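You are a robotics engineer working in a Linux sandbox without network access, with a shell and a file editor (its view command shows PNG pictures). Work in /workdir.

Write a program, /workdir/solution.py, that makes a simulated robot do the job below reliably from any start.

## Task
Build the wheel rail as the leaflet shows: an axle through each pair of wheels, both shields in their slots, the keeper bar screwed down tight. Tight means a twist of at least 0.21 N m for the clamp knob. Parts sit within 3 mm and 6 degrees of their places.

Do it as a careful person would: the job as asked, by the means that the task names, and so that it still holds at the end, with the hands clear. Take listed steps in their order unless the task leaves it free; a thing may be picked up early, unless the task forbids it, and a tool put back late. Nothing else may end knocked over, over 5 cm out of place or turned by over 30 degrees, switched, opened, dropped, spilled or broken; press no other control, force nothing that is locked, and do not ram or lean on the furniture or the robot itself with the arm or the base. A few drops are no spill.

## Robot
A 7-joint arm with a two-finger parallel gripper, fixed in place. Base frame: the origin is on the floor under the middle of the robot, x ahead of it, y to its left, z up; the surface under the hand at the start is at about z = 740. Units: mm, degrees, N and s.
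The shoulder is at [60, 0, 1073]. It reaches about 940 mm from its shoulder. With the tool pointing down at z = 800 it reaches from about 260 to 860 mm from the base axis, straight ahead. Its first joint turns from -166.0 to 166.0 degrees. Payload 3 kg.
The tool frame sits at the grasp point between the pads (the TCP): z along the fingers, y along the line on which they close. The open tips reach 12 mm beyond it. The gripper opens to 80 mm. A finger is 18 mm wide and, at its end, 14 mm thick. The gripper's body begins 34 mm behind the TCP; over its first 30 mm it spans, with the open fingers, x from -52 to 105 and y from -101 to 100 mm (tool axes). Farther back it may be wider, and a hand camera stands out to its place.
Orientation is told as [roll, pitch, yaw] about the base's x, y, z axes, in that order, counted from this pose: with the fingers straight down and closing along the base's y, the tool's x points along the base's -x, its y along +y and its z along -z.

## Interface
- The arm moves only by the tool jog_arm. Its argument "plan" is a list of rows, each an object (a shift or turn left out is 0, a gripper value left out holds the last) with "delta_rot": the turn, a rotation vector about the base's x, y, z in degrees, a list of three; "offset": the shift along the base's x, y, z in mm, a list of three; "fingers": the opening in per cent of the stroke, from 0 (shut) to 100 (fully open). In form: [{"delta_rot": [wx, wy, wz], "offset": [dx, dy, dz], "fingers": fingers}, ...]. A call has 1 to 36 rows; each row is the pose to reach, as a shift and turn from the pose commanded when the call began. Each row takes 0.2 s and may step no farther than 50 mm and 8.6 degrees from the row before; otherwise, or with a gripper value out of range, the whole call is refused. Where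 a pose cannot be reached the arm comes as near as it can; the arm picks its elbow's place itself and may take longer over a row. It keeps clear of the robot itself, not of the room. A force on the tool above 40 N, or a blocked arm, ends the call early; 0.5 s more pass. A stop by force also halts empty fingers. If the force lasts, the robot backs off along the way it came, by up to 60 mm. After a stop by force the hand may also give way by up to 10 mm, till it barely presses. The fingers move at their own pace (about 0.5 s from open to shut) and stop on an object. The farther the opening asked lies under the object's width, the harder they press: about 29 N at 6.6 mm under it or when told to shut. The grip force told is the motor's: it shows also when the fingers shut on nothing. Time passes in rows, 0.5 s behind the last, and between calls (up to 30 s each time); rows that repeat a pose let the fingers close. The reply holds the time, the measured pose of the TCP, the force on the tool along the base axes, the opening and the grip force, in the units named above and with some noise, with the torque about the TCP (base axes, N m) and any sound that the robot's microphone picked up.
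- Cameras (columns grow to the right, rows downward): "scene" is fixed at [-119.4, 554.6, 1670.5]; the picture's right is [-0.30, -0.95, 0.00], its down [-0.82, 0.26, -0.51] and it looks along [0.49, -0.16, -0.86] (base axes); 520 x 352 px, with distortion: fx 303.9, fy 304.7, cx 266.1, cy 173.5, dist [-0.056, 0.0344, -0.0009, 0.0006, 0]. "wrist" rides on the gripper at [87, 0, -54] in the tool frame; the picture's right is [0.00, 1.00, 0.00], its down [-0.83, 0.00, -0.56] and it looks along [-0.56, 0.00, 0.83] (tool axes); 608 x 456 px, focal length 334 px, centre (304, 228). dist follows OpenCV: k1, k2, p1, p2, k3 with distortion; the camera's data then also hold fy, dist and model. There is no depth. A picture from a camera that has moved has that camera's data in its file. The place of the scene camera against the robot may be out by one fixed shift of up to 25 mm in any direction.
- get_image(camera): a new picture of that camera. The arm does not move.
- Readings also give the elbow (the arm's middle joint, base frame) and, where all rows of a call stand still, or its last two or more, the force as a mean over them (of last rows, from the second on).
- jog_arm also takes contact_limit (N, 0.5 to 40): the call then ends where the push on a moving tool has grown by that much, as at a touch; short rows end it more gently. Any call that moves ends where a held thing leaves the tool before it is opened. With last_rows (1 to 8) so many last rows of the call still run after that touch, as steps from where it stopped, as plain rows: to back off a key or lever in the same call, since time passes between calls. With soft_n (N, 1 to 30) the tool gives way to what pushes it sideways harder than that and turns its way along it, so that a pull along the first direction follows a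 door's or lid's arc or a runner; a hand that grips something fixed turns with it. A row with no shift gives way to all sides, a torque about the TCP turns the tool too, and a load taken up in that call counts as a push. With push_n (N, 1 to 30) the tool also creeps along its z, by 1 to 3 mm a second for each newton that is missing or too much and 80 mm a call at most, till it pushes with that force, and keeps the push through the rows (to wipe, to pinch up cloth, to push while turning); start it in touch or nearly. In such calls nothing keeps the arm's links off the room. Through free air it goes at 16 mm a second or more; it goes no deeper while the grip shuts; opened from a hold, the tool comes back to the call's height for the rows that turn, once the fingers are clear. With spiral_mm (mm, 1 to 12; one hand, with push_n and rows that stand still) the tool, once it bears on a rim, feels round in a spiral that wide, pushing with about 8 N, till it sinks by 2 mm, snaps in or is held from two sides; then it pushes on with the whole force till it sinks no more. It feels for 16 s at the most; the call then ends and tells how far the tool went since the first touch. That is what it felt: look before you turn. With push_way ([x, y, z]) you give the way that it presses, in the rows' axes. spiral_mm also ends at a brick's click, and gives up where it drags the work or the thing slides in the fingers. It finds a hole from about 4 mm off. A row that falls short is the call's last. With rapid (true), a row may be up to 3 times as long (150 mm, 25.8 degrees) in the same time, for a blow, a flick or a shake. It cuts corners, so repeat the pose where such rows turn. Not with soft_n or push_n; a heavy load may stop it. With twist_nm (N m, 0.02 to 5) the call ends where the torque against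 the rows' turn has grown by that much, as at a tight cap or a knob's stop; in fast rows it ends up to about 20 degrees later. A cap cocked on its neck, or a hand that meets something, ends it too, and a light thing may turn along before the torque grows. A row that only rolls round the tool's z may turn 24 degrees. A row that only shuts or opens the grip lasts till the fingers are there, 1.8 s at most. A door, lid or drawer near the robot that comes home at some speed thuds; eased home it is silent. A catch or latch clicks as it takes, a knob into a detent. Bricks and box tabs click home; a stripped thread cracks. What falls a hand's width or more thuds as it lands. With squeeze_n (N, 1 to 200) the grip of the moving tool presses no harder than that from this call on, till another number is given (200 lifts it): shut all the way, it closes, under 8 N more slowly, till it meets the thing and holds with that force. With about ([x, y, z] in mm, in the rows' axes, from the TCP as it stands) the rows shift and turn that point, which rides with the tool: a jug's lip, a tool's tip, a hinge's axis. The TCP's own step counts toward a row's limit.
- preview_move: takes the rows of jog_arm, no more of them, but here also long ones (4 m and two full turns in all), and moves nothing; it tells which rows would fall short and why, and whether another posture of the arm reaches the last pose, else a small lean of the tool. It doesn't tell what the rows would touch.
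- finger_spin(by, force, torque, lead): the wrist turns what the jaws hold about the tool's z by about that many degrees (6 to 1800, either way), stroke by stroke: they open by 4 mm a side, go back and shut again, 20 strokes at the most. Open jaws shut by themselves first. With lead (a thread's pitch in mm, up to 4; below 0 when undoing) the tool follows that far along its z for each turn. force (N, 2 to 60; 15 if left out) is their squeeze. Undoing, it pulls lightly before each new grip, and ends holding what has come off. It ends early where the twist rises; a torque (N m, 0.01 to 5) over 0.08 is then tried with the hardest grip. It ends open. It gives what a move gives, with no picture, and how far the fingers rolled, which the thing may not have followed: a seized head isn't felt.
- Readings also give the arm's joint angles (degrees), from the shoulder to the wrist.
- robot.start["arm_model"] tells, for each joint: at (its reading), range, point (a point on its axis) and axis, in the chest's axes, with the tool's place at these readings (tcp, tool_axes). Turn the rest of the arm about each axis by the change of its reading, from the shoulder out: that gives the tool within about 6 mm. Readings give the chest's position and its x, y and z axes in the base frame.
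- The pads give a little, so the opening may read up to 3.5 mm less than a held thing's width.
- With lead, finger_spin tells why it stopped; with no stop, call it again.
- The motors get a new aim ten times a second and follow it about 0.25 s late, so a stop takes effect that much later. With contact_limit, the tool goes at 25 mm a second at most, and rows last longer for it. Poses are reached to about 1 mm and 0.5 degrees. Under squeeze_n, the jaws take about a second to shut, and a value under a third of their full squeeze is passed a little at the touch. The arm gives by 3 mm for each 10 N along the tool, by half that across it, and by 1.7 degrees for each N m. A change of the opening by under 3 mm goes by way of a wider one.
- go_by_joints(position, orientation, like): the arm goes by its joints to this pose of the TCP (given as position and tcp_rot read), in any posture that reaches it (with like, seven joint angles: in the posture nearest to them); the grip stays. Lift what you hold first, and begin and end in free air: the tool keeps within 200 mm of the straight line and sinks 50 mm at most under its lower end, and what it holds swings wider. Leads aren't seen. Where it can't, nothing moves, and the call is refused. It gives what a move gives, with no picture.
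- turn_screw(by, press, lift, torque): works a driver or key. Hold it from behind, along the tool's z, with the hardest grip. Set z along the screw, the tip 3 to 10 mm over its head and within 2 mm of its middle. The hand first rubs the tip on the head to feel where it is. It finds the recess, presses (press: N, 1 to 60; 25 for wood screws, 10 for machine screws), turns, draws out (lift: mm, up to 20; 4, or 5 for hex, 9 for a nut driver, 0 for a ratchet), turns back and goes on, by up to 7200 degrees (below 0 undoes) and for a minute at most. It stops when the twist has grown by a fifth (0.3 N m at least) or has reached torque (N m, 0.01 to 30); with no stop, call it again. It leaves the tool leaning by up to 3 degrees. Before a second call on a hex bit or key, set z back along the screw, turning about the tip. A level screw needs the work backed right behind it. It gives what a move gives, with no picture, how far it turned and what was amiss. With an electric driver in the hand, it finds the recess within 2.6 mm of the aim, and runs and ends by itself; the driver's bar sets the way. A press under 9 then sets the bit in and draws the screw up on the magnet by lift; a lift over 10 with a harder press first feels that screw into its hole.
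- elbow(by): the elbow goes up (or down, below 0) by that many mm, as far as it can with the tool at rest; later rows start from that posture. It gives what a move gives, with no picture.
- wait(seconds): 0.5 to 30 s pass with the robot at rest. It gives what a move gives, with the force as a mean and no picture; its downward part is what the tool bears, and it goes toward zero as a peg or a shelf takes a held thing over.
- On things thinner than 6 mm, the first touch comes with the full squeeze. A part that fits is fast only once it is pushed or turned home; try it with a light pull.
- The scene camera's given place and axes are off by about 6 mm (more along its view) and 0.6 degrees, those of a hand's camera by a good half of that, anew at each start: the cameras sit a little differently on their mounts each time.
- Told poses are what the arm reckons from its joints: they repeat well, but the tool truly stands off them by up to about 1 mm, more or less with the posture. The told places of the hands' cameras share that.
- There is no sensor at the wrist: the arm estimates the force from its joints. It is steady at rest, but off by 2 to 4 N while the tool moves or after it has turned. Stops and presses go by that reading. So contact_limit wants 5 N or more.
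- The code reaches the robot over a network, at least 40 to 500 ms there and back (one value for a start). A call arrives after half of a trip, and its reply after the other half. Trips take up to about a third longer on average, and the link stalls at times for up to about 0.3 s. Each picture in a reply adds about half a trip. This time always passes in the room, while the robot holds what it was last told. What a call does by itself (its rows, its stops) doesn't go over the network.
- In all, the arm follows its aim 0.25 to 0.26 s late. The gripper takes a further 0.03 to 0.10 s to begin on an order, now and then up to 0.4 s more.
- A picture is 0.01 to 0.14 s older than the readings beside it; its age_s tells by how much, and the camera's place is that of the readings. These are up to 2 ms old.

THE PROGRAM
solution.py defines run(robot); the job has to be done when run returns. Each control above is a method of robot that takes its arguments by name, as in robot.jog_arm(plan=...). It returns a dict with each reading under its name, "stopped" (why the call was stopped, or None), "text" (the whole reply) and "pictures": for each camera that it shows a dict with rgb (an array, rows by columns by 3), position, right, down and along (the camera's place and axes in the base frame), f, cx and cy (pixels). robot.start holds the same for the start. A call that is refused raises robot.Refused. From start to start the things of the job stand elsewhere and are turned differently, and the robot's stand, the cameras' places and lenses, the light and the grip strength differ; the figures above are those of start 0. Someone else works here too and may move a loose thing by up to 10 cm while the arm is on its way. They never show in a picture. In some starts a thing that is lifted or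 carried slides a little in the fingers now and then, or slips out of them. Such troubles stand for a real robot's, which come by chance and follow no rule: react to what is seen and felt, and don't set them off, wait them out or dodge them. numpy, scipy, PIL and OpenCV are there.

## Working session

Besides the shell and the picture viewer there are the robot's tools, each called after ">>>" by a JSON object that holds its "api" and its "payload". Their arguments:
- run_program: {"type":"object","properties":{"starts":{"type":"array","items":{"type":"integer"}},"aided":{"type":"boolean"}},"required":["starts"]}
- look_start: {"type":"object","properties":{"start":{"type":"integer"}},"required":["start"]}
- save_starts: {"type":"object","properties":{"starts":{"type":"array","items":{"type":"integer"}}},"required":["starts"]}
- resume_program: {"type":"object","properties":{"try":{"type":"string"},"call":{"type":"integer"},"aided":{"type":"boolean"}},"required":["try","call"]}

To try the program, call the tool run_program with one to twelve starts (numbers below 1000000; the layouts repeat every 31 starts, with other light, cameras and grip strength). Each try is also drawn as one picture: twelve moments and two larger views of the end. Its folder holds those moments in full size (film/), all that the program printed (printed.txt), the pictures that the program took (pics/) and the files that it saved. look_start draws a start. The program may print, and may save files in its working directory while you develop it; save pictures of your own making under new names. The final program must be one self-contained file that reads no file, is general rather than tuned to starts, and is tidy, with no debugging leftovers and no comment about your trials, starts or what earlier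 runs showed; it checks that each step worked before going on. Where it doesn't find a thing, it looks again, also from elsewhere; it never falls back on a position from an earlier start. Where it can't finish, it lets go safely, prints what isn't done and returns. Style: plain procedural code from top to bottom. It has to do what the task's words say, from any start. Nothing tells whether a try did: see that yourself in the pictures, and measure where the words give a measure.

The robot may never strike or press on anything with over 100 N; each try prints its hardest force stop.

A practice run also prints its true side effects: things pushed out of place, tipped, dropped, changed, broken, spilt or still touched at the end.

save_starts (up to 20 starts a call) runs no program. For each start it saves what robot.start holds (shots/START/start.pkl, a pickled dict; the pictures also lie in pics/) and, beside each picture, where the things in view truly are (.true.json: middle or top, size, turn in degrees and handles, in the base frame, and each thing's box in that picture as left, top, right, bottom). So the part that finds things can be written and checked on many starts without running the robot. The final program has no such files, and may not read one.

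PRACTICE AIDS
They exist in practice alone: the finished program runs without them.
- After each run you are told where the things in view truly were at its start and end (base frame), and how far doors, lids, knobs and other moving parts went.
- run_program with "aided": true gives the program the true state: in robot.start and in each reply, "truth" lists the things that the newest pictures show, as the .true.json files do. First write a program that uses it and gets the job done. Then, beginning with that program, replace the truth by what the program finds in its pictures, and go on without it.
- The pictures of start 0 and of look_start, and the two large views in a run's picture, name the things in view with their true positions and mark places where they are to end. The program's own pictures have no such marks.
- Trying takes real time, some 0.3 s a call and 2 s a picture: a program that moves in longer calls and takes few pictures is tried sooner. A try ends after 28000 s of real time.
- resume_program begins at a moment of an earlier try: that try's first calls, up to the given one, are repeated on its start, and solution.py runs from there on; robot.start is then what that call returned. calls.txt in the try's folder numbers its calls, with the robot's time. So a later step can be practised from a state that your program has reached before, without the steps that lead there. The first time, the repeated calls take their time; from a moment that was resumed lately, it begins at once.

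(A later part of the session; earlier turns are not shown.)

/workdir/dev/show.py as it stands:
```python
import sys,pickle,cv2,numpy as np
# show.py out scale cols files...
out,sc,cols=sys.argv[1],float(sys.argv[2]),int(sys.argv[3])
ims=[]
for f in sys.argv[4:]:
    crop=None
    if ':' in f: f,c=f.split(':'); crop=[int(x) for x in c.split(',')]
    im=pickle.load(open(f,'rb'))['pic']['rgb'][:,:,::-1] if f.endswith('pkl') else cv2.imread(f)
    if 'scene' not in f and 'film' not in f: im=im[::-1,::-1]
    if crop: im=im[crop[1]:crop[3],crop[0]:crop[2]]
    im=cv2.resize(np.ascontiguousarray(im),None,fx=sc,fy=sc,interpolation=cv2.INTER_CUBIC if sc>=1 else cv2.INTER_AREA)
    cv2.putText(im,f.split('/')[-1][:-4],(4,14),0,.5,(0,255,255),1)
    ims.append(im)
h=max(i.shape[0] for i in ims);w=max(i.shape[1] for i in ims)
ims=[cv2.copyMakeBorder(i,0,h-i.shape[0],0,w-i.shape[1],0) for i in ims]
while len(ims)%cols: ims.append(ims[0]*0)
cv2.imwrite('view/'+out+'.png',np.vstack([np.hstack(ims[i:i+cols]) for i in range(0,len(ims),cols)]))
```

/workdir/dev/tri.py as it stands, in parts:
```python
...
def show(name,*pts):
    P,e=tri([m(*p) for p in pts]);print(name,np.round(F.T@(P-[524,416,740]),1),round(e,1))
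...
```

```bash
cd /workdir; cat > dev/meas.py <<'E'
import pickle,numpy as np,cv2
from scipy.spatial.transform import Rotation as Rot
from scipy.optimize import least_squares
np.set_printoptions(precision=2,suppress=True,linewidth=160)
def load(path):
    d=pickle.load(open(path,'rb')); p=d['pic']
    img=cv2.GaussianBlur(p['rgb'].astype(np.float32),(0,0),.6)
    return dict(name=path,C=np.array(p['position']),M=Rot.from_matrix(np.array([p['right'],p['down'],p['along']])).as_matrix(),f=p['f'],c=np.array([p['cx']-.5,p['cy']-.5]),img=img,rgb=p['rgb'],p=d['p'],R=d['R'])
def cam(v,m):
    return v['C']+v['M'].T@m[3:6], Rot.from_rotvec(m[:3],degrees=True).as_matrix()@v['M']
def proj(v,m,P):
    C,M=cam(v,m); d=(P-C)@M.T; xy=d[...,:2]/np.maximum(d[...,2:],1)
    if len(m)>6: xy=xy*(1+m[6]/100+m[7]/100*(xy**2).sum(-1,keepdims=True))
    return v['c']+v['f']*xy
def box_edges(lo,hi):
    E=[]
    for ax in range(3):
        a,b=(ax+1)%3,(ax+2)%3
        for s in (lo,hi):
            for t in (lo,hi):
                p=np.zeros(3);p[a]=s[a];p[b]=t[b];q=p.copy();p[ax]=lo[ax];q[ax]=hi[ax];E.append((p,q))
    return E
def prism(profile,d):
    P=np.array(profile,float);Q=P+d
    return [(P[i],P[i-1]) for i in range(len(P))]+[(Q[i],Q[i-1]) for i in range(len(P))]+list(zip(P,Q))
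def cyl(a,b,r,C,n=24,r2=None):
    a,b=np.array(a,float),np.array(b,float);w=(b-a)/np.linalg.norm(b-a)
    d=C-a;d=d-w*(d@w);L=np.linalg.norm(d);e=d/L;g=np.cross(w,e)
    E=[]
    t=np.linspace(0,2*np.pi,n+1);ring=r*(np.outer(np.cos(t),e)+np.outer(np.sin(t),g))/np.cos(np.pi/n)
    for o in (a,b): E+=list(zip(o+ring[:-1],o+ring[1:]))
    k=min(r/L,1)
    for s in (-1,1):
        o=r*(e*k+s*g*np.sqrt(1-k*k));E.append((a+o,b+o))
    return E
def hidden(P,C,boxes,cyls=()):
    D=C-P;h=np.zeros(len(P),bool);D=np.where(abs(D)<1e-6,1e-6,D)
    for lo,hi in boxes:
        lo,hi=np.minimum(lo,hi)+.15,np.maximum(lo,hi)-.15
        t0,t1=(lo-P)/D,(hi-P)/D
        h|=np.maximum(np.minimum(t0,t1).max(1),0)<np.maximum(t0,t1).min(1)
    for a,b,r in cyls:
        a,b=np.array(a,float),np.array(b,float);L=np.linalg.norm(b-a);w=(b-a)/L
        o=P-a;ow,dw=o@w,D@w;o2=o-np.outer(ow,w);d2=D-np.outer(dw,w)
        A=(d2**2).sum(1);B=(o2*d2).sum(1);disc=B*B-A*((o2**2).sum(1)-(r-.15)**2)
        s=np.sqrt(np.maximum(disc,0));u0,u1=(.15-ow)/dw,(L-.15-ow)/dw
        h|=(disc>0)&(np.maximum(np.maximum((-B-s)/A,np.minimum(u0,u1)),0)<np.minimum((-B+s)/A,np.maximum(u0,u1)))
    return h
def fit(views,model,par,free,mount,free_mount=True,reach=(6,4,3,2,2),top=320,out=None,crop=None,prior=.3):
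    par=dict(par);mount=np.array(mount,float);par0=dict(par)
    def world(par):
        return Rot.from_euler('z',par['yaw'],degrees=True).as_matrix(),np.array([par['x'],par['y'],par['z']])
    def pts(par,v,m,sel=None):
        F,o=world(par);C=F.T@(cam(v,m)[0]-o)
        E,B,Y=model(par,C);E=np.array(E)
        if sel is None:
            L=np.linalg.norm(E[:,1]-E[:,0],axis=1);n=np.maximum(1,np.minimum(L/2,np.sqrt(L)*2.5)).astype(int)
            i=np.repeat(np.arange(len(E)),n);t=np.concatenate([(np.arange(k)+1)/(k+1) for k in n])
            P=E[i,0]+(E[i,1]-E[i,0])*t[:,None];k=~hidden(P,C,B,Y);sel=(i[k],t[k])
        i,t=sel;T=E[i,1]-E[i,0]
        return (E[i,0]+T*t[:,None])@F.T+o,T@F.T,sel
    for r in reach:
        obs=[]
        for v in views:
            P,T,sel=pts(par,v,mount);q=proj(v,mount,P);t=proj(v,mount,P+T*.01)-q;t/=np.linalg.norm(t,axis=1)[:,None]+1e-12
            n=t[:,::-1]*[1,-1];s=np.arange(-r-1,r+1.1,.5)
            prof=0
            for a in (-1.5,0,1.5):
                g=(q[:,None]+n[:,None]*s[:,None]+t[:,None]*a).astype('f');prof=prof+cv2.remap(v['img'],g[...,0],g[...,1],cv2.INTER_CUBIC)/3
            G=np.linalg.norm(prof[:,2:]-prof[:,:-2],axis=2);s=s[1:-1]
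            pk=(G[:,1:-1]>=G[:,2:])&(G[:,1:-1]>=G[:,:-2]);j=(G[:,1:-1]*pk).argmax(1)+1;I=np.arange(len(j))
            a,b,c=G[I,j-1],G[I,j],G[I,j+1];d=s[j]+.25*(a-c)/np.minimum(a-2*b+c,-1e-6)
            k=pk[I,j-1]&(b>7)&(q[:,0]>5)&(q[:,0]<602)&(q[:,1]>5)&(q[:,1]<top)
            obs.append((v,(sel[0][k],sel[1][k]),(q+n*d[:,None])[k],n[k]))
        def res(x):
            p=dict(par,**dict(zip(free,x)));m=x[len(free):] if free_mount else mount
            return np.concatenate([((proj(v,m,pts(p,v,m,sel)[0])-q)*n).sum(1) for v,sel,q,n in obs]+[[(p[k]-par0[k])*prior for k in free]])
        x0=np.r_[[par[k] for k in free],mount if free_mount else []]
        sol=least_squares(res,x0,loss='cauchy',f_scale=r/4,x_scale='jac',max_nfev=12)
        par.update(zip(free,sol.x))
        if free_mount: mount=sol.x[len(free):]
    print('n',len(sol.fun),'med',np.median(abs(sol.fun)).round(3),{k:round(float(par[k]),2) for k in free},mount)
    if out:
        ims=[]
        for v in [views[i] for i in out]:
            im=cv2.resize(v['rgb'][:,:,::-1],None,fx=3,fy=3,interpolation=cv2.INTER_CUBIC)
            for x,y in proj(v,mount,pts(par,v,mount)[0]): cv2.circle(im,(int(np.clip(x*3+1.5,-9,9999)),int(np.clip(y*3+1.5,-9,9999))),1,(255,0,255),-1)
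            im=im[::-1,::-1]
            if crop: im=im[crop[1]*3:crop[3]*3,crop[0]*3:crop[2]*3]
            ims.append(im)
        cv2.imwrite('view/a.png',np.vstack(ims))
    return par,mount
def frame(p,C):
    E=box_edges([-p['L'],-p['W'],0],[p['L'],p['W'],p['t']]);B=[([-p['L'],-p['W'],-5],[p['L'],p['W'],p['t']])];Y=[]
    xs=np.array([-1.5,-.5,.5,1.5])*p['pitch']
    for y0,y1,top in ((-p['m'],p['m'],p['mtop']),(p['o0'],p['o1'],p['top']),(-p['o1'],-p['o0'],p['top'])):
        prof=[(-p['rl'],y0,p['t']),(-p['rl'],y0,top)]
        for x in xs: prof+=[(x-p['nt'],y0,top),(x-p['nw'],y0,p['nf']),(x+p['nw'],y0,p['nf']),(x+p['nt'],y0,top)]
        prof+=[(p['rl'],y0,top),(p['rl'],y0,p['t'])]
        E+=prism(prof,[0,y1-y0,0]);B.append(([-p['rl'],y0,0],[p['rl'],y1,p['nf']]))
        for a,b in zip(np.r_[-p['rl'],xs+p['nt']],np.r_[xs-p['nt'],p['rl']]): B.append(([a,y0,0],[b,y1,top]))
    for sx in (-1,1):
        for sy in (-1,1):
            prof=np.array([(p['px0'],p['py0']),(p['px1'],p['py0']),(p['px1'],p['py1']),(p['px0'],p['py1']),(p['px0'],p['sy1']),(p['sx'],p['sy1']),(p['sx'],p['sy0']),(p['px0'],p['sy0'])])*[sx,sy]
            E+=prism(np.c_[prof,[p['t']]*8],[0,0,p['pt']-p['t']])
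            for a,b in ((0,(1,7)),(4,(1,2)),((5,0),2)):
                g=lambda a:list(prof[a]) if isinstance(a,int) else [prof[a[0]][0],prof[a[1]][1]]
                B.append((g(a)+[0],g(b)+[p['pt']]))
        x=sx*p['st']
        for c in (([x,0,p['t']],[x,0,p['bt']],p['br']),([x,0,p['bt']],[x,0,p['stt']],p['sr'])): E+=cyl(*c,C);Y.append(c)
    return E,B,Y
if __name__=='__main__':
    V=[load(f'runs/007_start2/f{i}.pkl') for i in (0,1,2,3,4,5,6,8,9,10,11)]
    for v in V[:4]: print(v['R'].T@(v['C']-v['p']),(v['M']@v['R']).round(4)[2]*100)
    par=dict(x=524,y=416,z=740,yaw=-40,L=195,W=62,t=8,pitch=64,m=9,o0=31,o1=39,top=45,mtop=45,rl=134,nt=5.5,nw=4.5,nf=38,px0=134,px1=151,py0=43,py1=59,sy0=47.5,sy1=54,sx=143.5,pt=37,st=178,bt=24,br=11,stt=42,sr=3)
    par,m=fit(V,frame,par,['x','y','z','yaw'],np.zeros(6),reach=(8,5,3))
    free=[k for k in par if k not in('L',)]
    par,m=fit(V,frame,par,free,m,reach=(4,3,2,2),out=[6,4],crop=(100,150,560,456))
    pickle.dump((par,m),open('dev/frame.pkl','wb'))
    fit(V,frame,par,free,np.r_[m,0,0],reach=(2,))
    for v in V: fit([v],frame,par,['x','y','z','yaw'],m,False,reach=(2,))
E
time python3 dev/meas.py
```

```text
[ 85.92  -0.42 -53.15] [-56.27   0.    82.67]
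[ 86.24  -0.18 -53.49] [-56.17   0.01  82.74]
[ 85.92  -0.53 -53.57] [-56.2    0.04  82.72]
[ 85.89  -0.46 -53.36] [-56.28  -0.02  82.66]
n 11902 med 0.592 {'x': 525.09, 'y': 415.65, 'z': 743.37, 'yaw': -39.54} [-0.32 -0.09  0.1  -1.61  3.23 -2.09]
n 12046 med 0.322 {'x': 525.11, 'y': 415.68, 'z': 750.95, 'yaw': -39.54, 'W': 60.98, 't': 0.37, 'pitch': 63.94, 'm': 8.84, 'o0': 30.69, 'o1': 38.41, 'top': 37.1, 'mtop': 37.14, 'rl': 133.82, 'nt': 5.29, 'nw': 4.17, 'nf': 28.58, 'px0': 134.08, 'px1': 150.77, 'py0': 42.83, 'py1': 58.35, 'sy0': 47.9, 'sy1': 53.25, 'sx': 143.18, 'pt': 28.58, 'st': 178.03, 'bt': 16.9, 'br': 10.94, 'stt': 32.67, 'sr': 2.85} [-0.34 -0.1   0.09 -1.66  2.92 -0.46]
n 12146 med 0.324 {'x': 525.11, 'y': 415.68, 'z': 750.92, 'yaw': -39.54, 'W': 61.01, 't': 0.4, 'pitch': 63.94, 'm': 8.84, 'o0': 30.68, 'o1': 38.4, 'top': 37.15, 'mtop': 37.18, 'rl': 133.81, 'nt': 5.29, 'nw': 4.17, 'nf': 28.63, 'px0': 134.08, 'px1': 150.77, 'py0': 42.82, 'py1': 58.35, 'sy0': 47.9, 'sy1': 53.25, 'sx': 143.18, 'pt': 28.63, 'st': 178.02, 'bt': 16.97, 'br': 10.95, 'stt': 32.71, 'sr': 2.86} [-0.33 -0.1   0.09 -1.67  2.9  -0.37 -0.01 -0.15]
n 1909 med 0.234 {'x': 525.16, 'y': 415.62, 'z': 750.87, 'yaw': -39.54} [-0.34 -0.1   0.09 -1.66  2.92 -0.46]
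n 923 med 0.288 {'x': 525.02, 'y': 415.73, 'z': 750.89, 'yaw': -39.54} [-0.34 -0.1   0.09 -1.66  2.92 -0.46]
n 1090 med 0.316 {'x': 525.21, 'y': 415.56, 'z': 750.71, 'yaw': -39.52} [-0.34 -0.1   0.09 -1.66  2.92 -0.46]
n 1395 med 0.298 {'x': 525.26, 'y': 415.76, 'z': 750.89, 'yaw': -39.54} [-0.34 -0.1   0.09 -1.66  2.92 -0.46]
n 1085 med 0.276 {'x': 524.9, 'y': 415.73, 'z': 751.11, 'yaw': -39.56} [-0.34 -0.1   0.09 -1.66  2.92 -0.46]
n 960 med 0.272 {'x': 525.08, 'y': 415.53, 'z': 750.95, 'yaw': -39.52} [-0.34 -0.1   0.09 -1.66  2.92 -0.46]
n 964 med 0.375 {'x': 525.12, 'y': 415.76, 'z': 751.12, 'yaw': -39.55} [-0.34 -0.1   0.09 -1.66  2.92 -0.46]
n 1048 med 0.277 {'x': 525.23, 'y': 415.67, 'z': 751.03, 'yaw': -39.54} [-0.34 -0.1   0.09 -1.66  2.92 -0.46]
n 858 med 0.175 {'x': 525.04, 'y': 415.63, 'z': 751.0, 'yaw': -39.52} [-0.34 -0.1   0.09 -1.66  2.92 -0.46]
n 820 med 0.242 {'x': 525.15, 'y': 415.74, 'z': 751.13, 'yaw': -39.53} [-0.34 -0.1   0.09 -1.66  2.92 -0.46]
n 1109 med 0.231 {'x': 525.07, 'y': 415.72, 'z': 750.95, 'yaw': -39.56} [-0.34 -0.1   0.09 -1.66  2.92 -0.46]
real	0m15.485s
user	0m20.396s
sys	0m0.144s
```

View /workdir/view/a.png

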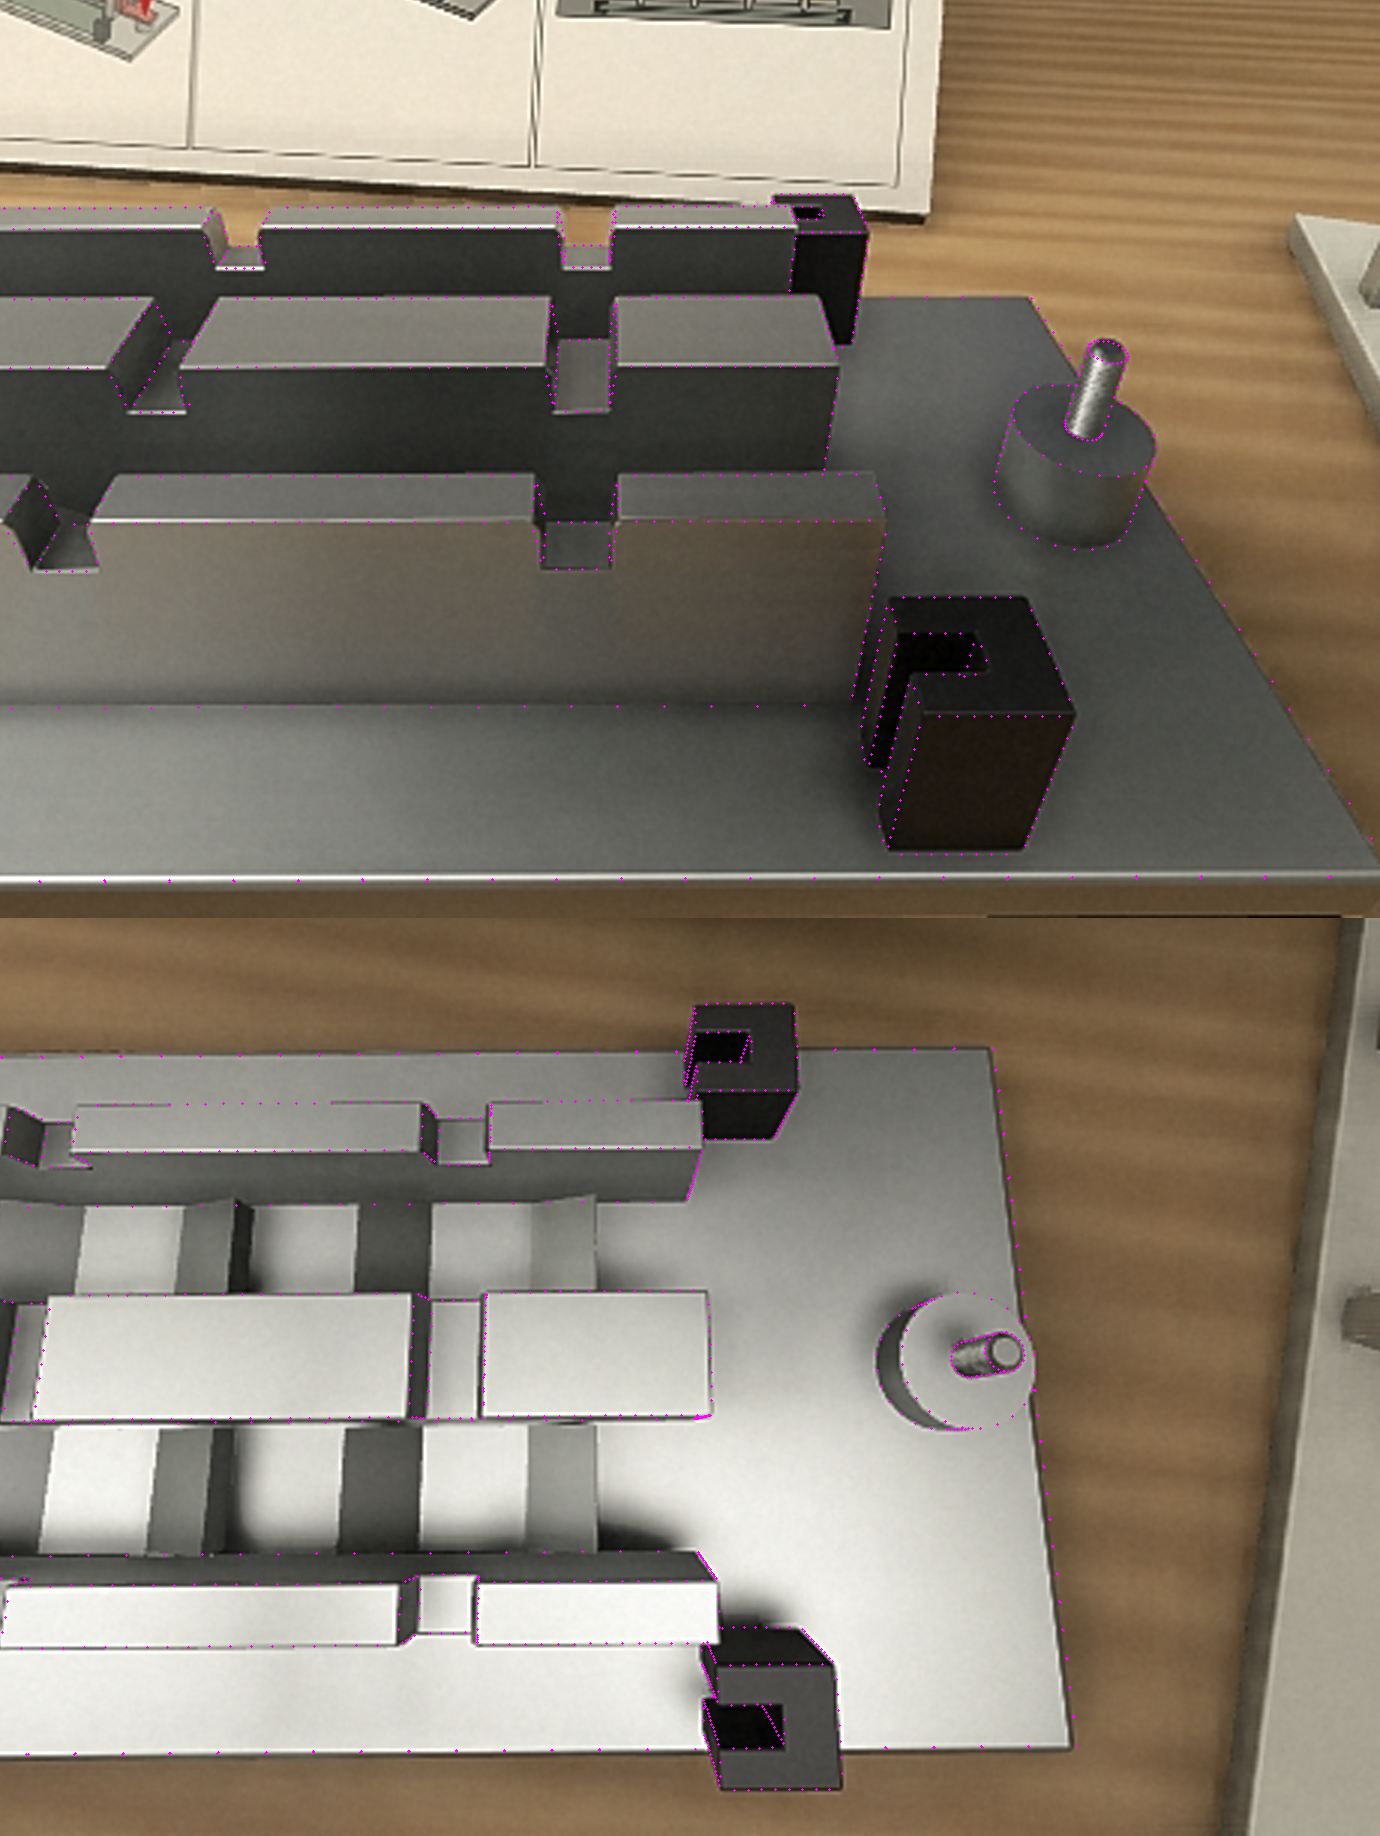

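```bash
cd /workdir; cat > dev/t.py <<'E'
import sys;sys.path.insert(0,'dev')
from meas import *
V=[load(f'runs/007_start2/{i}.pkl') for i in 'f0 f1 f2 f3 f4 f5 f6 f8 f9 f10 f11 g80 g40 g20 g8 g0'.split()]
for v in V: print(v['name'][-7:],v['R'].T@(v['C']-v['p']),v['C']-v['p']-v['R']@[86.6,0,-53.6],Rot.from_matrix(v['M']@v['R']).as_euler('xyz',degrees=True))
for s in range(0,31,3):
    d=pickle.load(open(f'shots/{s}/start.pkl','rb'));p=d['pictures']['wrist'];R=Rot.from_euler('xyz',d['tcp_rot'],degrees=True).as_matrix()@np.diag([-1,1,-1.])
    print(s,R.T@(p['position']-d['position']),R.T@p['along']*100, np.array(d['arm_model']['tcp'])+d['chest position']-d['position'])
E
python3 dev/t.py; R=runs/007_start2; python3 dev/show.py a 2.5 1 $R/g80.pkl:0,0,608,150 $R/g20.pkl:0,0,608,150 $R/g0.pkl:0,0,608,150
```

```text
/f0.pkl [ 85.92  -0.42 -53.15] [ 0.76  0.25 -0.45] [  0.    34.24 -89.99]
/f1.pkl [ 86.24  -0.18 -53.49] [ 0.38  0.17 -0.05] [  0.    34.17 -90.02]
/f2.pkl [ 85.92  -0.53 -53.57] [ 0.82  0.15 -0.24] [  0.03  34.19 -90.01]
/f3.pkl [ 85.89  -0.46 -53.36] [ 0.74  0.16 -0.45] [ -0.01  34.25 -90.07]
/f4.pkl [ 86.05  -0.38 -53.62] [ 0.64  0.16 -0.15] [  0.01  34.25 -90.08]
/f5.pkl [ 86.15  -0.5  -52.84] [ 0.75  0.12 -0.68] [  0.03  34.25 -89.98]
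/f6.pkl [ 85.95  -0.53 -53.27] [ 0.88  0.22 -0.03] [  0.04  34.22 -89.99]
/f8.pkl [ 86.63  -0.88 -53.4 ] [ 0.87  0.12 -0.2 ] [ -0.02  34.18 -89.96]
/f9.pkl [ 86.96  -0.76 -53.25] [ 0.77  0.34 -0.35] [  0.03  34.19 -89.97]
f10.pkl [ 86.1    0.47 -53.3 ] [ 0.68  0.03 -0.3 ] [  0.06  34.2  -89.97]
f11.pkl [ 87.49  -0.39 -53.65] [0.89 0.39 0.05] [ -0.02  34.17 -90.04]
g80.pkl [ 86.99  -0.62 -53.4 ] [ 0.69  0.23 -0.2 ] [ -0.04  34.2  -89.98]
g40.pkl [ 87.05  -0.54 -53.4 ] [ 0.69  0.13 -0.2 ] [ -0.04  34.2  -89.98]
g20.pkl [ 87.05  -0.54 -53.4 ] [ 0.69  0.13 -0.2 ] [ -0.04  34.2  -89.98]
/g8.pkl [ 86.99  -0.62 -53.4 ] [ 0.69  0.23 -0.2 ] [ -0.05  34.2  -89.99]
/g0.pkl [ 86.99  -0.62 -53.4 ] [ 0.69  0.23 -0.2 ] [ -0.05  34.2  -89.99]
0 [ 86.1   0.  -53.5] [-56.29   0.04  82.64] [ 0.1 -0.   0.1]
3 [ 86.2    0.21 -53.7 ] [-56.18   0.09  82.73] [0.1 0.  0.3]
6 [ 87.3   0.2 -53.4] [-56.22   0.08  82.7 ] [-0.  0.  0.]
9 [ 87.5   0.1 -53.4] [-56.21   0.09  82.71] [ 0.   0.2 -0.1]
12 [ 86.8   -0.73 -53.4 ] [-56.21   0.06  82.7 ] [ 0.3  0.  -0.4]
15 [ 86.2    0.61 -53.3 ] [-56.28  -0.01  82.66] [ 0.   0.1 -0.2]
18 [ 86.1  -0.4 -53.6] [-56.27   0.19  82.67] [ 0.1 -0.1  0. ]
21 [ 85.9  -0.1 -53.9] [-56.12   0.05  82.77] [-0.1 -0.1  0.3]
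24 [ 86.8   -0.55 -53.4 ] [-56.12  -0.19  82.77] [ 0.2 -0.1 -0.1]
27 [ 87.2    0.25 -53.6 ] [-56.32  -0.06  82.64] [0.  0.  0.3]
30 [ 85.9    0.91 -53.4 ] [-56.2    0.09  82.72] [ 0.2  0.2 -0. ]
```

View /workdir/view/a.png

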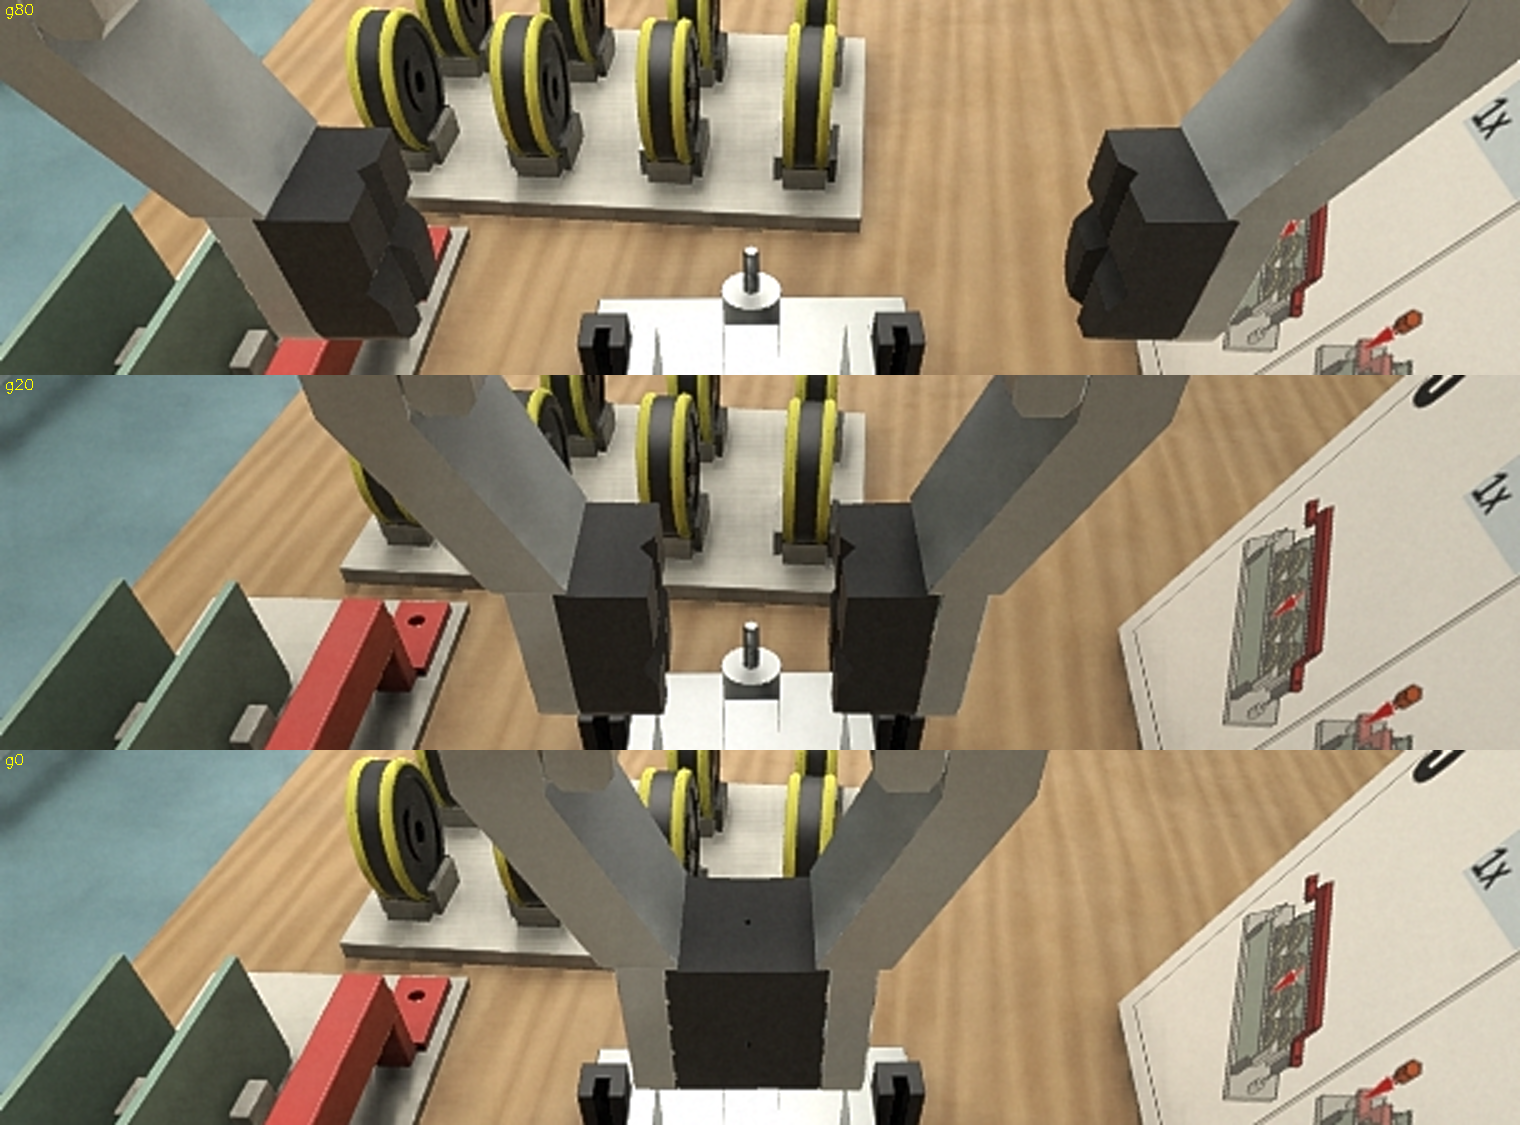

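```bash
cd /workdir; cat > dev/t.py <<'E'
import sys;sys.path.insert(0,'dev')
from meas import *
import shutil
fp,m=pickle.load(open('dev/frame.pkl','rb'))
L6=lambda s:[load(f'runs/006_start2/{i}.pkl') for i in s.split()]
L7=lambda s:[load(f'runs/007_start2/{i}.pkl') for i in s.split()]
def boxes(B): return [e for b in B for e in box_edges(*b)]
def keeper(p,C):
    B=[([-p['bl'],-p['bw'],p['b0']],[p['bl'],p['bw'],38])];E=[]
    for s in (-1,1):
        B+=[([s*p['l0'],-p['lw'],0],[s*p['l1'],p['lw'],p['lt']]),([s*p['f0'],-p['fw'],0],[s*192,p['fw'],p['ft']])]
        E+=cyl([s*p['h'],0,p['ft']],[s*p['h'],0,0],p['hr'],C)[:24]
    return boxes(B)+E,B,[]
par=dict(x=387,y=334,z=746,yaw=-42,bl=152,bw=8,b0=24,l0=144,l1=153,lw=8,lt=33,f0=153,fw=11,ft=4,h=178,hr=3.7)
V=L6('b0 b1 b2 b3 b4 w0 w1 w2 f8 f9')+L7('f10 f9')
par,_=fit(V,keeper,par,['x','y','z','yaw'],m,False,reach=(8,5,3))
par,_=fit(V,keeper,par,list(par),m,False,reach=(6,4,3,2),out=[6],crop=(380,290,608,400));a=cv2.imread('view/a.png')
def wheels(p,C):
    E=[];Y=[]
    for x in (-44,44):
      for y in (-93,-31,31,93):
        for y0,y1,r in ((-p['w'],-p['w1'],p['r']),(p['w1'],p['w'],p['r']),(-p['w1'],p['w1'],p['r1']),(-p['hw'],p['hw'],p['hr'])):
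            c=([x,y+y0,0],[x,y+y1,0],r);Y.append(c);E+=cyl(*c,C)
        E+=cyl([x,y-p['hw'],0],[x,y+p['hw'],0],p['br'],C)
    return E,[],Y
par=dict(x=217.5,y=589,z=780,yaw=-45,w=10,w1=5,r=28,r1=27.5,hw=10,hr=10,br=4.7)
V=L6('w0 w1 w2 w3')
par,_=fit(V,wheels,par,['x','y','z','yaw'],m,False,reach=(5,3))
par,_=fit(V,wheels,par,list(par),m,False,reach=(3,2,2),out=[1],crop=(100,280,380,420));b=cv2.imread('view/a.png')
def tray(p,C):
    B=[([-p['L'],-p['W'],-p['t']],[p['L'],p['W'],0])];return boxes(B),B,[]
par=dict(x=217.5,y=589,z=746,yaw=-45,L=84,W=124,t=6);fit(V,tray,par,list(par),m,False,reach=(10,6,3,2),prior=.05)
def axles(p,C):
    B=[([-p['L'],p['y0'],p['t0']],[p['L'],p['y1'],p['t']])];E=[];Y=[]
    for s in (-1,1): B.append(([-p['rl'],s*p['r0'],p['t']],[p['rl'],s*p['r1'],p['rt']]))
    for x in (-66,-22,22,66):
        c=([x,-p['al'],0],[x,p['al'],0],p['r']);Y.append(c);E+=cyl(*c,C)[-2:]
        E+=cyl([x,-p['tl'],0],[x,p['tl'],0],p['tr'],C,n=12)[:-2]
    return boxes(B)+E,B,Y
par=dict(x=798,y=204,z=767,yaw=-58,L=90,y0=-165,y1=70,t=-20,t0=-26,rl=85,r0=26,r1=34,rt=-4,al=42,r=4,tl=46,tr=2.2)
V=L6('a0 a1 a2 a3 k0')
par,_=fit(V,axles,par,['x','y','z','yaw','L','y0','y1','rl','r0','r1'],m,False,reach=(8,8,5,3),prior=.05)
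par,_=fit(V,axles,par,list(par),m,False,reach=(4,3,2),out=[3],crop=(130,260,430,430));c=cv2.imread('view/a.png')
def shields(p,C):
    B=[([-p['L'],p['y0'],-5],[p['L'],p['y1'],0])]
    for y in (-21,21):
        B.append(([-142,y-p['w'],0],[142,y+p['w'],p['h']]))
        for s in (-1,1):
            for t in (-1,1): B.append(([s*p['c0'],y+t*p['d0'],0],[s*p['c1'],y+t*p['d1'],p['ch']]))
    return boxes(B),B,[]
par=dict(x=344,y=285.5,z=746,yaw=-42,L=198,y0=-35,y1=82,w=2,h=46,c0=90,c1=110,d0=2.5,d1=10,ch=12)
V=L6('b0 b1 b2 b3 b4 w2')
par,_=fit(V,shields,par,list(par),m,False,reach=(8,6,4,3,2),prior=.05)
def pads(p,C):
    B=[([-p['w'],s*(G/2+p['y0']),p['z0']],[p['w'],s*(G/2+p['y1']),p['z1']]) for s in (-1,1)];return boxes(B),B,[]
for n,G in (('g80',79.9),('g40',40),('g20',20.2),('g0',0)):
    v=L7(n)[0];v['M']=v['M']@v['R'];v['C']=np.array([86.6,0,-53.6])
    par=dict(x=0,y=0,z=0,yaw=0,w=8.8,y0=0,y1=8.5,z0=-8,z1=10)
    fit([v],pads,par,['x','y','yaw','y1','z0','z1'],m,False,reach=(8,6,4,3,2),prior=.05,top=450,out=[0] if G>70 else None,crop=(50,30,250,150))
d=cv2.imread('view/a.png')
P=lambda i:cv2.copyMakeBorder(i,0,510-i.shape[0],0,900-i.shape[1],0)
cv2.imwrite('view/a.png',np.vstack([np.hstack([P(a),P(b)]),np.hstack([P(c),P(d)])]))
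E
time python3 dev/t.py
```

```text
n 2309 med 0.76 {'x': 386.69, 'y': 333.85, 'z': 744.79, 'yaw': -42.0} [-0.34 -0.1   0.09 -1.66  2.92 -0.46]
n 2403 med 0.361 {'x': 386.63, 'y': 334.03, 'z': 744.41, 'yaw': -41.97, 'bl': 146.2, 'bw': 7.6, 'b0': 21.7, 'l0': 146.92, 'l1': 151.1, 'lw': 7.55, 'lt': 30.96, 'f0': 149.38, 'fw': 10.88, 'ft': 5.06, 'h': 177.99, 'hr': 3.67} [-0.34 -0.1   0.09 -1.66  2.92 -0.46]
n 6967 med 0.723 {'x': 217.33, 'y': 588.83, 'z': 777.79, 'yaw': -44.8} [-0.34 -0.1   0.09 -1.66  2.92 -0.46]
n 6983 med 0.344 {'x': 217.56, 'y': 588.73, 'z': 779.0, 'yaw': -44.8, 'w': 10.05, 'w1': 4.96, 'r': 25.98, 'r1': 26.91, 'hw': 9.87, 'hr': 10.83, 'br': 4.13} [-0.34 -0.1   0.09 -1.66  2.92 -0.46]
n 491 med 0.316 {'x': 219.86, 'y': 593.8, 'z': 740.02, 'yaw': -44.78, 'L': 86.6, 'W': 124.76, 't': 0.15} [-0.34 -0.1   0.09 -1.66  2.92 -0.46]
n 2545 med 0.657 {'x': 797.91, 'y': 204.01, 'z': 765.34, 'yaw': -57.63, 'L': 90.66, 'y0': -169.8, 'y1': 70.96, 'rl': 84.97, 'r0': 26.28, 'r1': 33.86} [-0.34 -0.1   0.09 -1.66  2.92 -0.46]
n 2554 med 0.355 {'x': 798.0, 'y': 204.09, 'z': 766.66, 'yaw': -57.63, 'L': 90.02, 'y0': -170.41, 'y1': 69.84, 't': -19.78, 't0': -19.78, 'rl': 85.18, 'r0': 26.17, 'r1': 34.03, 'rt': -5.95, 'al': 42.06, 'r': 3.19, 'tl': 46.32, 'tr': 0.1} [-0.34 -0.1   0.09 -1.66  2.92 -0.46]
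n 2940 med 0.282 {'x': 343.08, 'y': 285.7, 'z': 744.53, 'yaw': -41.92, 'L': 199.73, 'y0': -34.53, 'y1': 88.05, 'w': 1.74, 'h': 45.66, 'c0': 90.46, 'c1': 109.62, 'd0': 2.77, 'd1': 9.81, 'ch': 15.81} [-0.34 -0.1   0.09 -1.66  2.92 -0.46]
n 93 med 0.156 {'x': 0.07, 'y': -0.15, 'yaw': -0.03, 'y1': 8.54, 'z0': -5.6, 'z1': 11.66} [-0.34 -0.1   0.09 -1.66  2.92 -0.46]
n 103 med 0.215 {'x': -0.23, 'y': -0.13, 'yaw': -0.1, 'y1': 8.41, 'z0': -5.4, 'z1': 9.71} [-0.34 -0.1   0.09 -1.66  2.92 -0.46]
n 93 med 0.443 {'x': -3.15, 'y': -0.02, 'yaw': -0.38, 'y1': 10.17, 'z0': 0.14, 'z1': 12.19} [-0.34 -0.1   0.09 -1.66  2.92 -0.46]
n 29 med 0.186 {'x': 2.41, 'y': -0.06, 'yaw': -0.96, 'y1': 8.01, 'z0': 1.18, 'z1': 7.37} [-0.34 -0.1   0.09 -1.66  2.92 -0.46]
real	0m14.548s
user	0m24.123s
sys	0m0.116s
```

View /workdir/view/a.png

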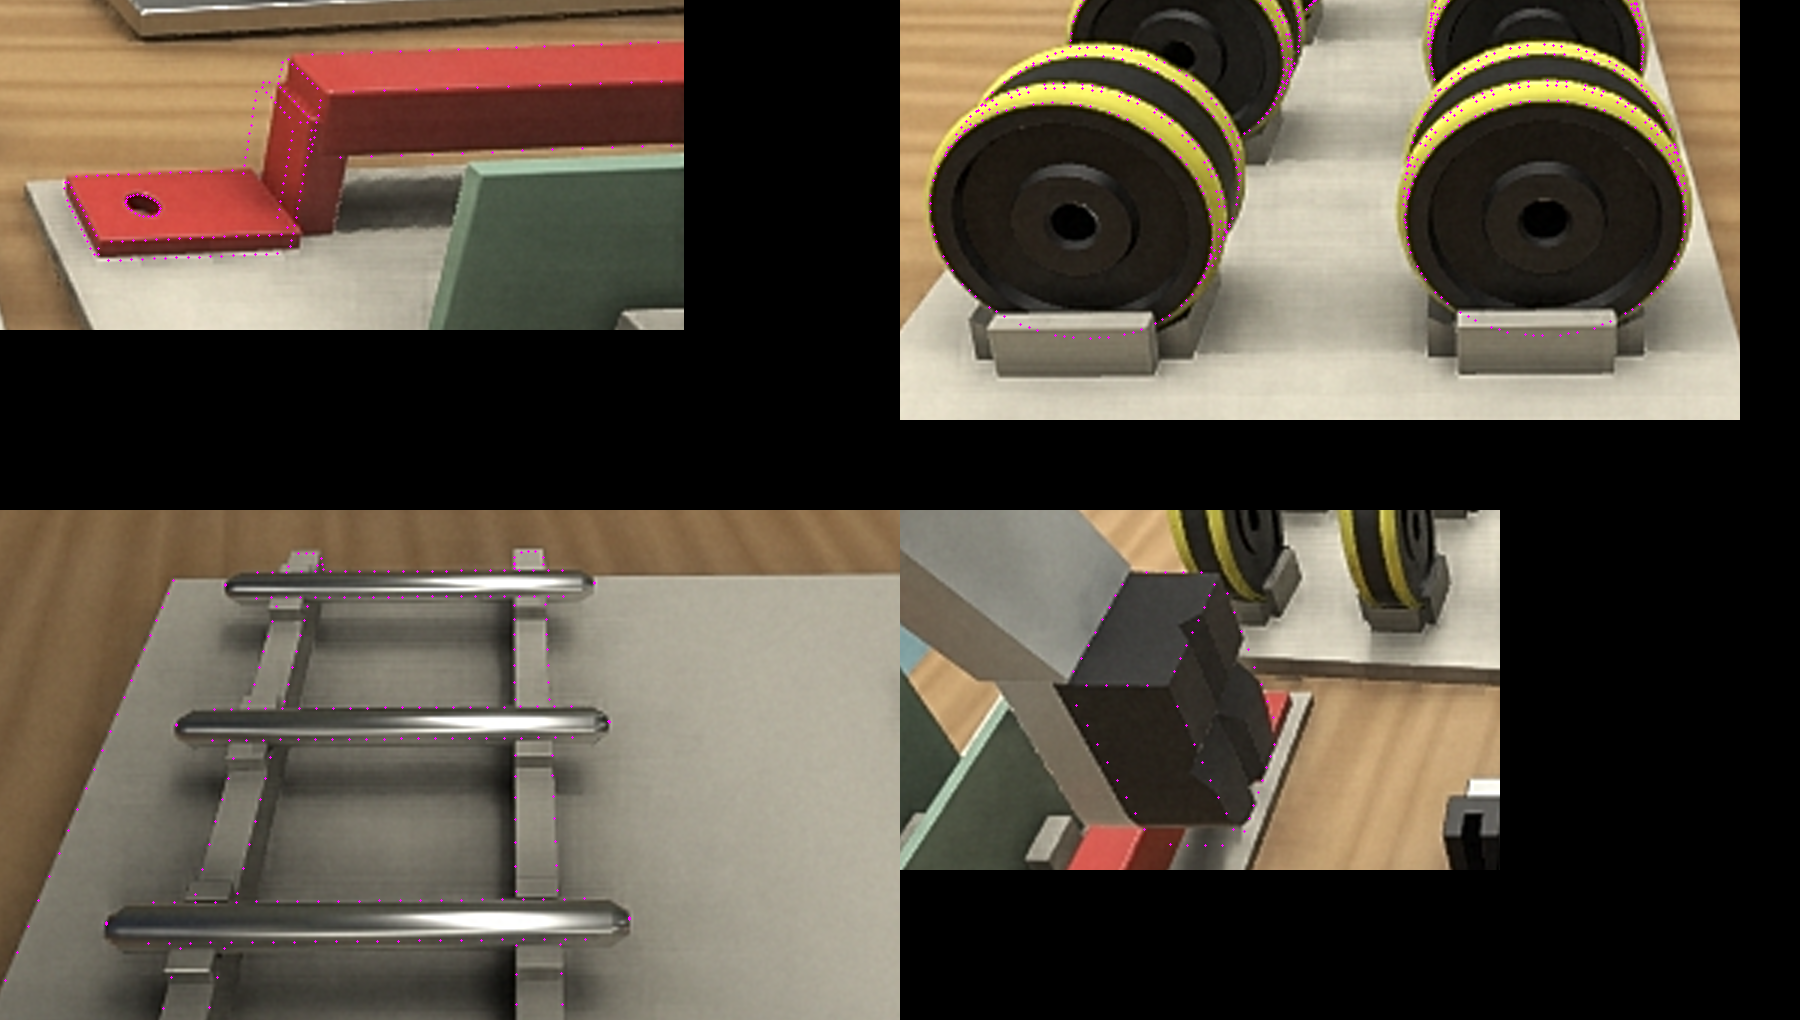

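```bash
cd /workdir
cat > dev/t.py <<'E'
import json,numpy as np
for s in range(31):
    t=json.load(open(f'shots/{s}/pics/000_scene.true.json'))['things']
    g=lambda n:[x for x in t if x['name']==n]
    f=g('wheel rail frame')[0];c=np.array(f['centre'][:2]);a=np.radians(f['yaw']);u=np.array([np.cos(a),np.sin(a)]);n=np.array([-u[1],u[0]])
    if n@c<0:u,n=-u,-n
    def Y(o):
        b=np.radians(o['yaw']);d=np.array([np.cos(b),np.sin(b)]);p=np.array(o['centre'][:2])-c
        return [int(p@n+(x-p@u)/(d@u)*(d@n)) for x in (-96,96)]
    k=g('keeper bar')[0]
    rr=lambda L:[int(f(np.hypot(x['centre'][0]-60,x['centre'][1]) for x in L)) for f in (min,max)]
    print(s,'keeper',Y(k),k['foot_top_z'],k['tilt'],'shield',max(Y(o) for o in g('side shield')),'reach ax',rr(g('steel axle')),'wh',rr(g('rail wheel')),'sh',rr(g('side shield')),'k',rr([k])[0],'stud',[int(np.linalg.norm(c+u*x-[60,0])) for x in (-178,178)])
E
python3 dev/t.py
```

```text
0 keeper [-121, -121] [740.0, 778.0] 0 shield [-218, -234] reach ax [589, 650] wh [563, 746] sh [365, 408] k 511 stud [656, 659]
1 keeper [-174, -181] [745.0, 783.0] 0 shield [-217, -224] reach ax [701, 749] wh [514, 720] sh [356, 398] k 441 stud [659, 630]
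2 keeper [-150, -156] [745.0, 783.0] 0 shield [-193, -200] reach ax [748, 786] wh [506, 712] sh [381, 422] k 466 stud [623, 671]
3 keeper [-159, -225] [745.0, 783.0] 0 shield [-205, -271] reach ax [542, 597] wh [677, 823] sh [298, 340] k 382 stud [574, 617]
4 keeper [-197, -210] [745.0, 783.0] 0 shield [-241, -254] reach ax [671, 736] wh [642, 846] sh [396, 438] k 482 stud [683, 737]
5 keeper [-187, -174] [745.0, 783.0] 0 shield [-232, -218] reach ax [623, 693] wh [505, 709] sh [407, 449] k 493 stud [706, 687]
6 keeper [-141, -171] [740.0, 784.0] 1 shield [-213, -226] reach ax [601, 679] wh [567, 769] sh [367, 407] k 473 stud [658, 641]
7 keeper [-129, -152] [745.0, 783.0] 0 shield [-172, -196] reach ax [704, 712] wh [617, 813] sh [390, 428] k 468 stud [655, 591]
8 keeper [-164, -130] [745.0, 783.0] 0 shield [-209, -175] reach ax [637, 685] wh [607, 798] sh [408, 449] k 492 stud [714, 607]
9 keeper [-122, -126] [745.0, 783.0] 0 shield [-167, -170] reach ax [727, 785] wh [528, 734] sh [421, 463] k 507 stud [658, 654]
10 keeper [-180, -166] [745.0, 783.0] 0 shield [-225, -211] reach ax [699, 781] wh [522, 723] sh [298, 340] k 384 stud [595, 575]
11 keeper [-134, -175] [745.0, 783.0] 0 shield [-179, -219] reach ax [606, 641] wh [582, 787] sh [425, 465] k 509 stud [670, 692]
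12 keeper [-128, -121] [740.0, 778.0] 0 shield [-251, -237] reach ax [687, 751] wh [580, 776] sh [413, 455] k 575 stud [737, 705]
13 keeper [-156, -170] [745.0, 783.0] 0 shield [-200, -213] reach ax [762, 843] wh [573, 779] sh [430, 472] k 515 stud [689, 706]
14 keeper [-119, -116] [745.0, 783.0] 0 shield [-163, -160] reach ax [695, 753] wh [524, 726] sh [415, 458] k 502 stud [652, 637]
15 keeper [-174, -208] [745.0, 783.0] 0 shield [-220, -254] reach ax [729, 794] wh [635, 831] sh [455, 497] k 541 stud [734, 768]
16 keeper [-136, -191] [745.0, 783.0] 0 shield [-182, -237] reach ax [506, 556] wh [601, 790] sh [406, 443] k 482 stud [670, 646]
17 keeper [-175, -135] [745.0, 783.0] 0 shield [-221, -180] reach ax [768, 778] wh [574, 777] sh [401, 441] k 486 stud [713, 610]
18 keeper [-147, -181] [745.0, 783.0] 0 shield [-192, -226] reach ax [637, 685] wh [629, 796] sh [423, 464] k 509 stud [673, 713]
19 keeper [-116, -126] [745.0, 783.0] 0 shield [-160, -170] reach ax [672, 730] wh [666, 872] sh [407, 449] k 492 stud [633, 639]
20 keeper [-169, -166] [745.0, 783.0] 0 shield [-226, -209] reach ax [727, 766] wh [668, 873] sh [395, 437] k 494 stud [701, 646]
21 keeper [-130, -120] [740.0, 778.0] 0 shield [-243, -233] reach ax [569, 620] wh [648, 818] sh [367, 407] k 516 stud [708, 621]
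22 keeper [-154, -195] [745.0, 783.0] 0 shield [-199, -240] reach ax [631, 735] wh [582, 782] sh [313, 356] k 400 stud [556, 638]
23 keeper [-288, -298] [740.0, 778.0] 0 shield [-171, -191] reach ax [651, 694] wh [643, 820] sh [456, 495] k 459 stud [715, 672]
24 keeper [-212, -185] [745.0, 783.0] 0 shield [-257, -230] reach ax [513, 586] wh [694, 846] sh [386, 425] k 468 stud [745, 621]
25 keeper [-174, -126] [745.0, 783.0] 0 shield [-220, -172] reach ax [637, 739] wh [635, 837] sh [418, 460] k 503 stud [723, 617]
26 keeper [-115, -122] [745.0, 783.0] 0 shield [-159, -166] reach ax [626, 694] wh [628, 782] sh [366, 408] k 451 stud [603, 593]
27 keeper [-322, -312] [740.0, 778.0] 0 shield [-224, -204] reach ax [542, 597] wh [615, 820] sh [344, 385] k 292 stud [647, 596]
28 keeper [-146, -115] [745.0, 783.0] 0 shield [-191, -160] reach ax [563, 607] wh [591, 793] sh [314, 355] k 398 stud [613, 500]
29 keeper [-150, -157] [745.0, 783.0] 0 shield [-194, -201] reach ax [654, 719] wh [573, 751] sh [432, 475] k 519 stud [704, 691]
30 keeper [-174, -136] [745.0, 783.0] 0 shield [-218, -181] reach ax [690, 770] wh [569, 757] sh [391, 432] k 476 stud [701, 601]
```

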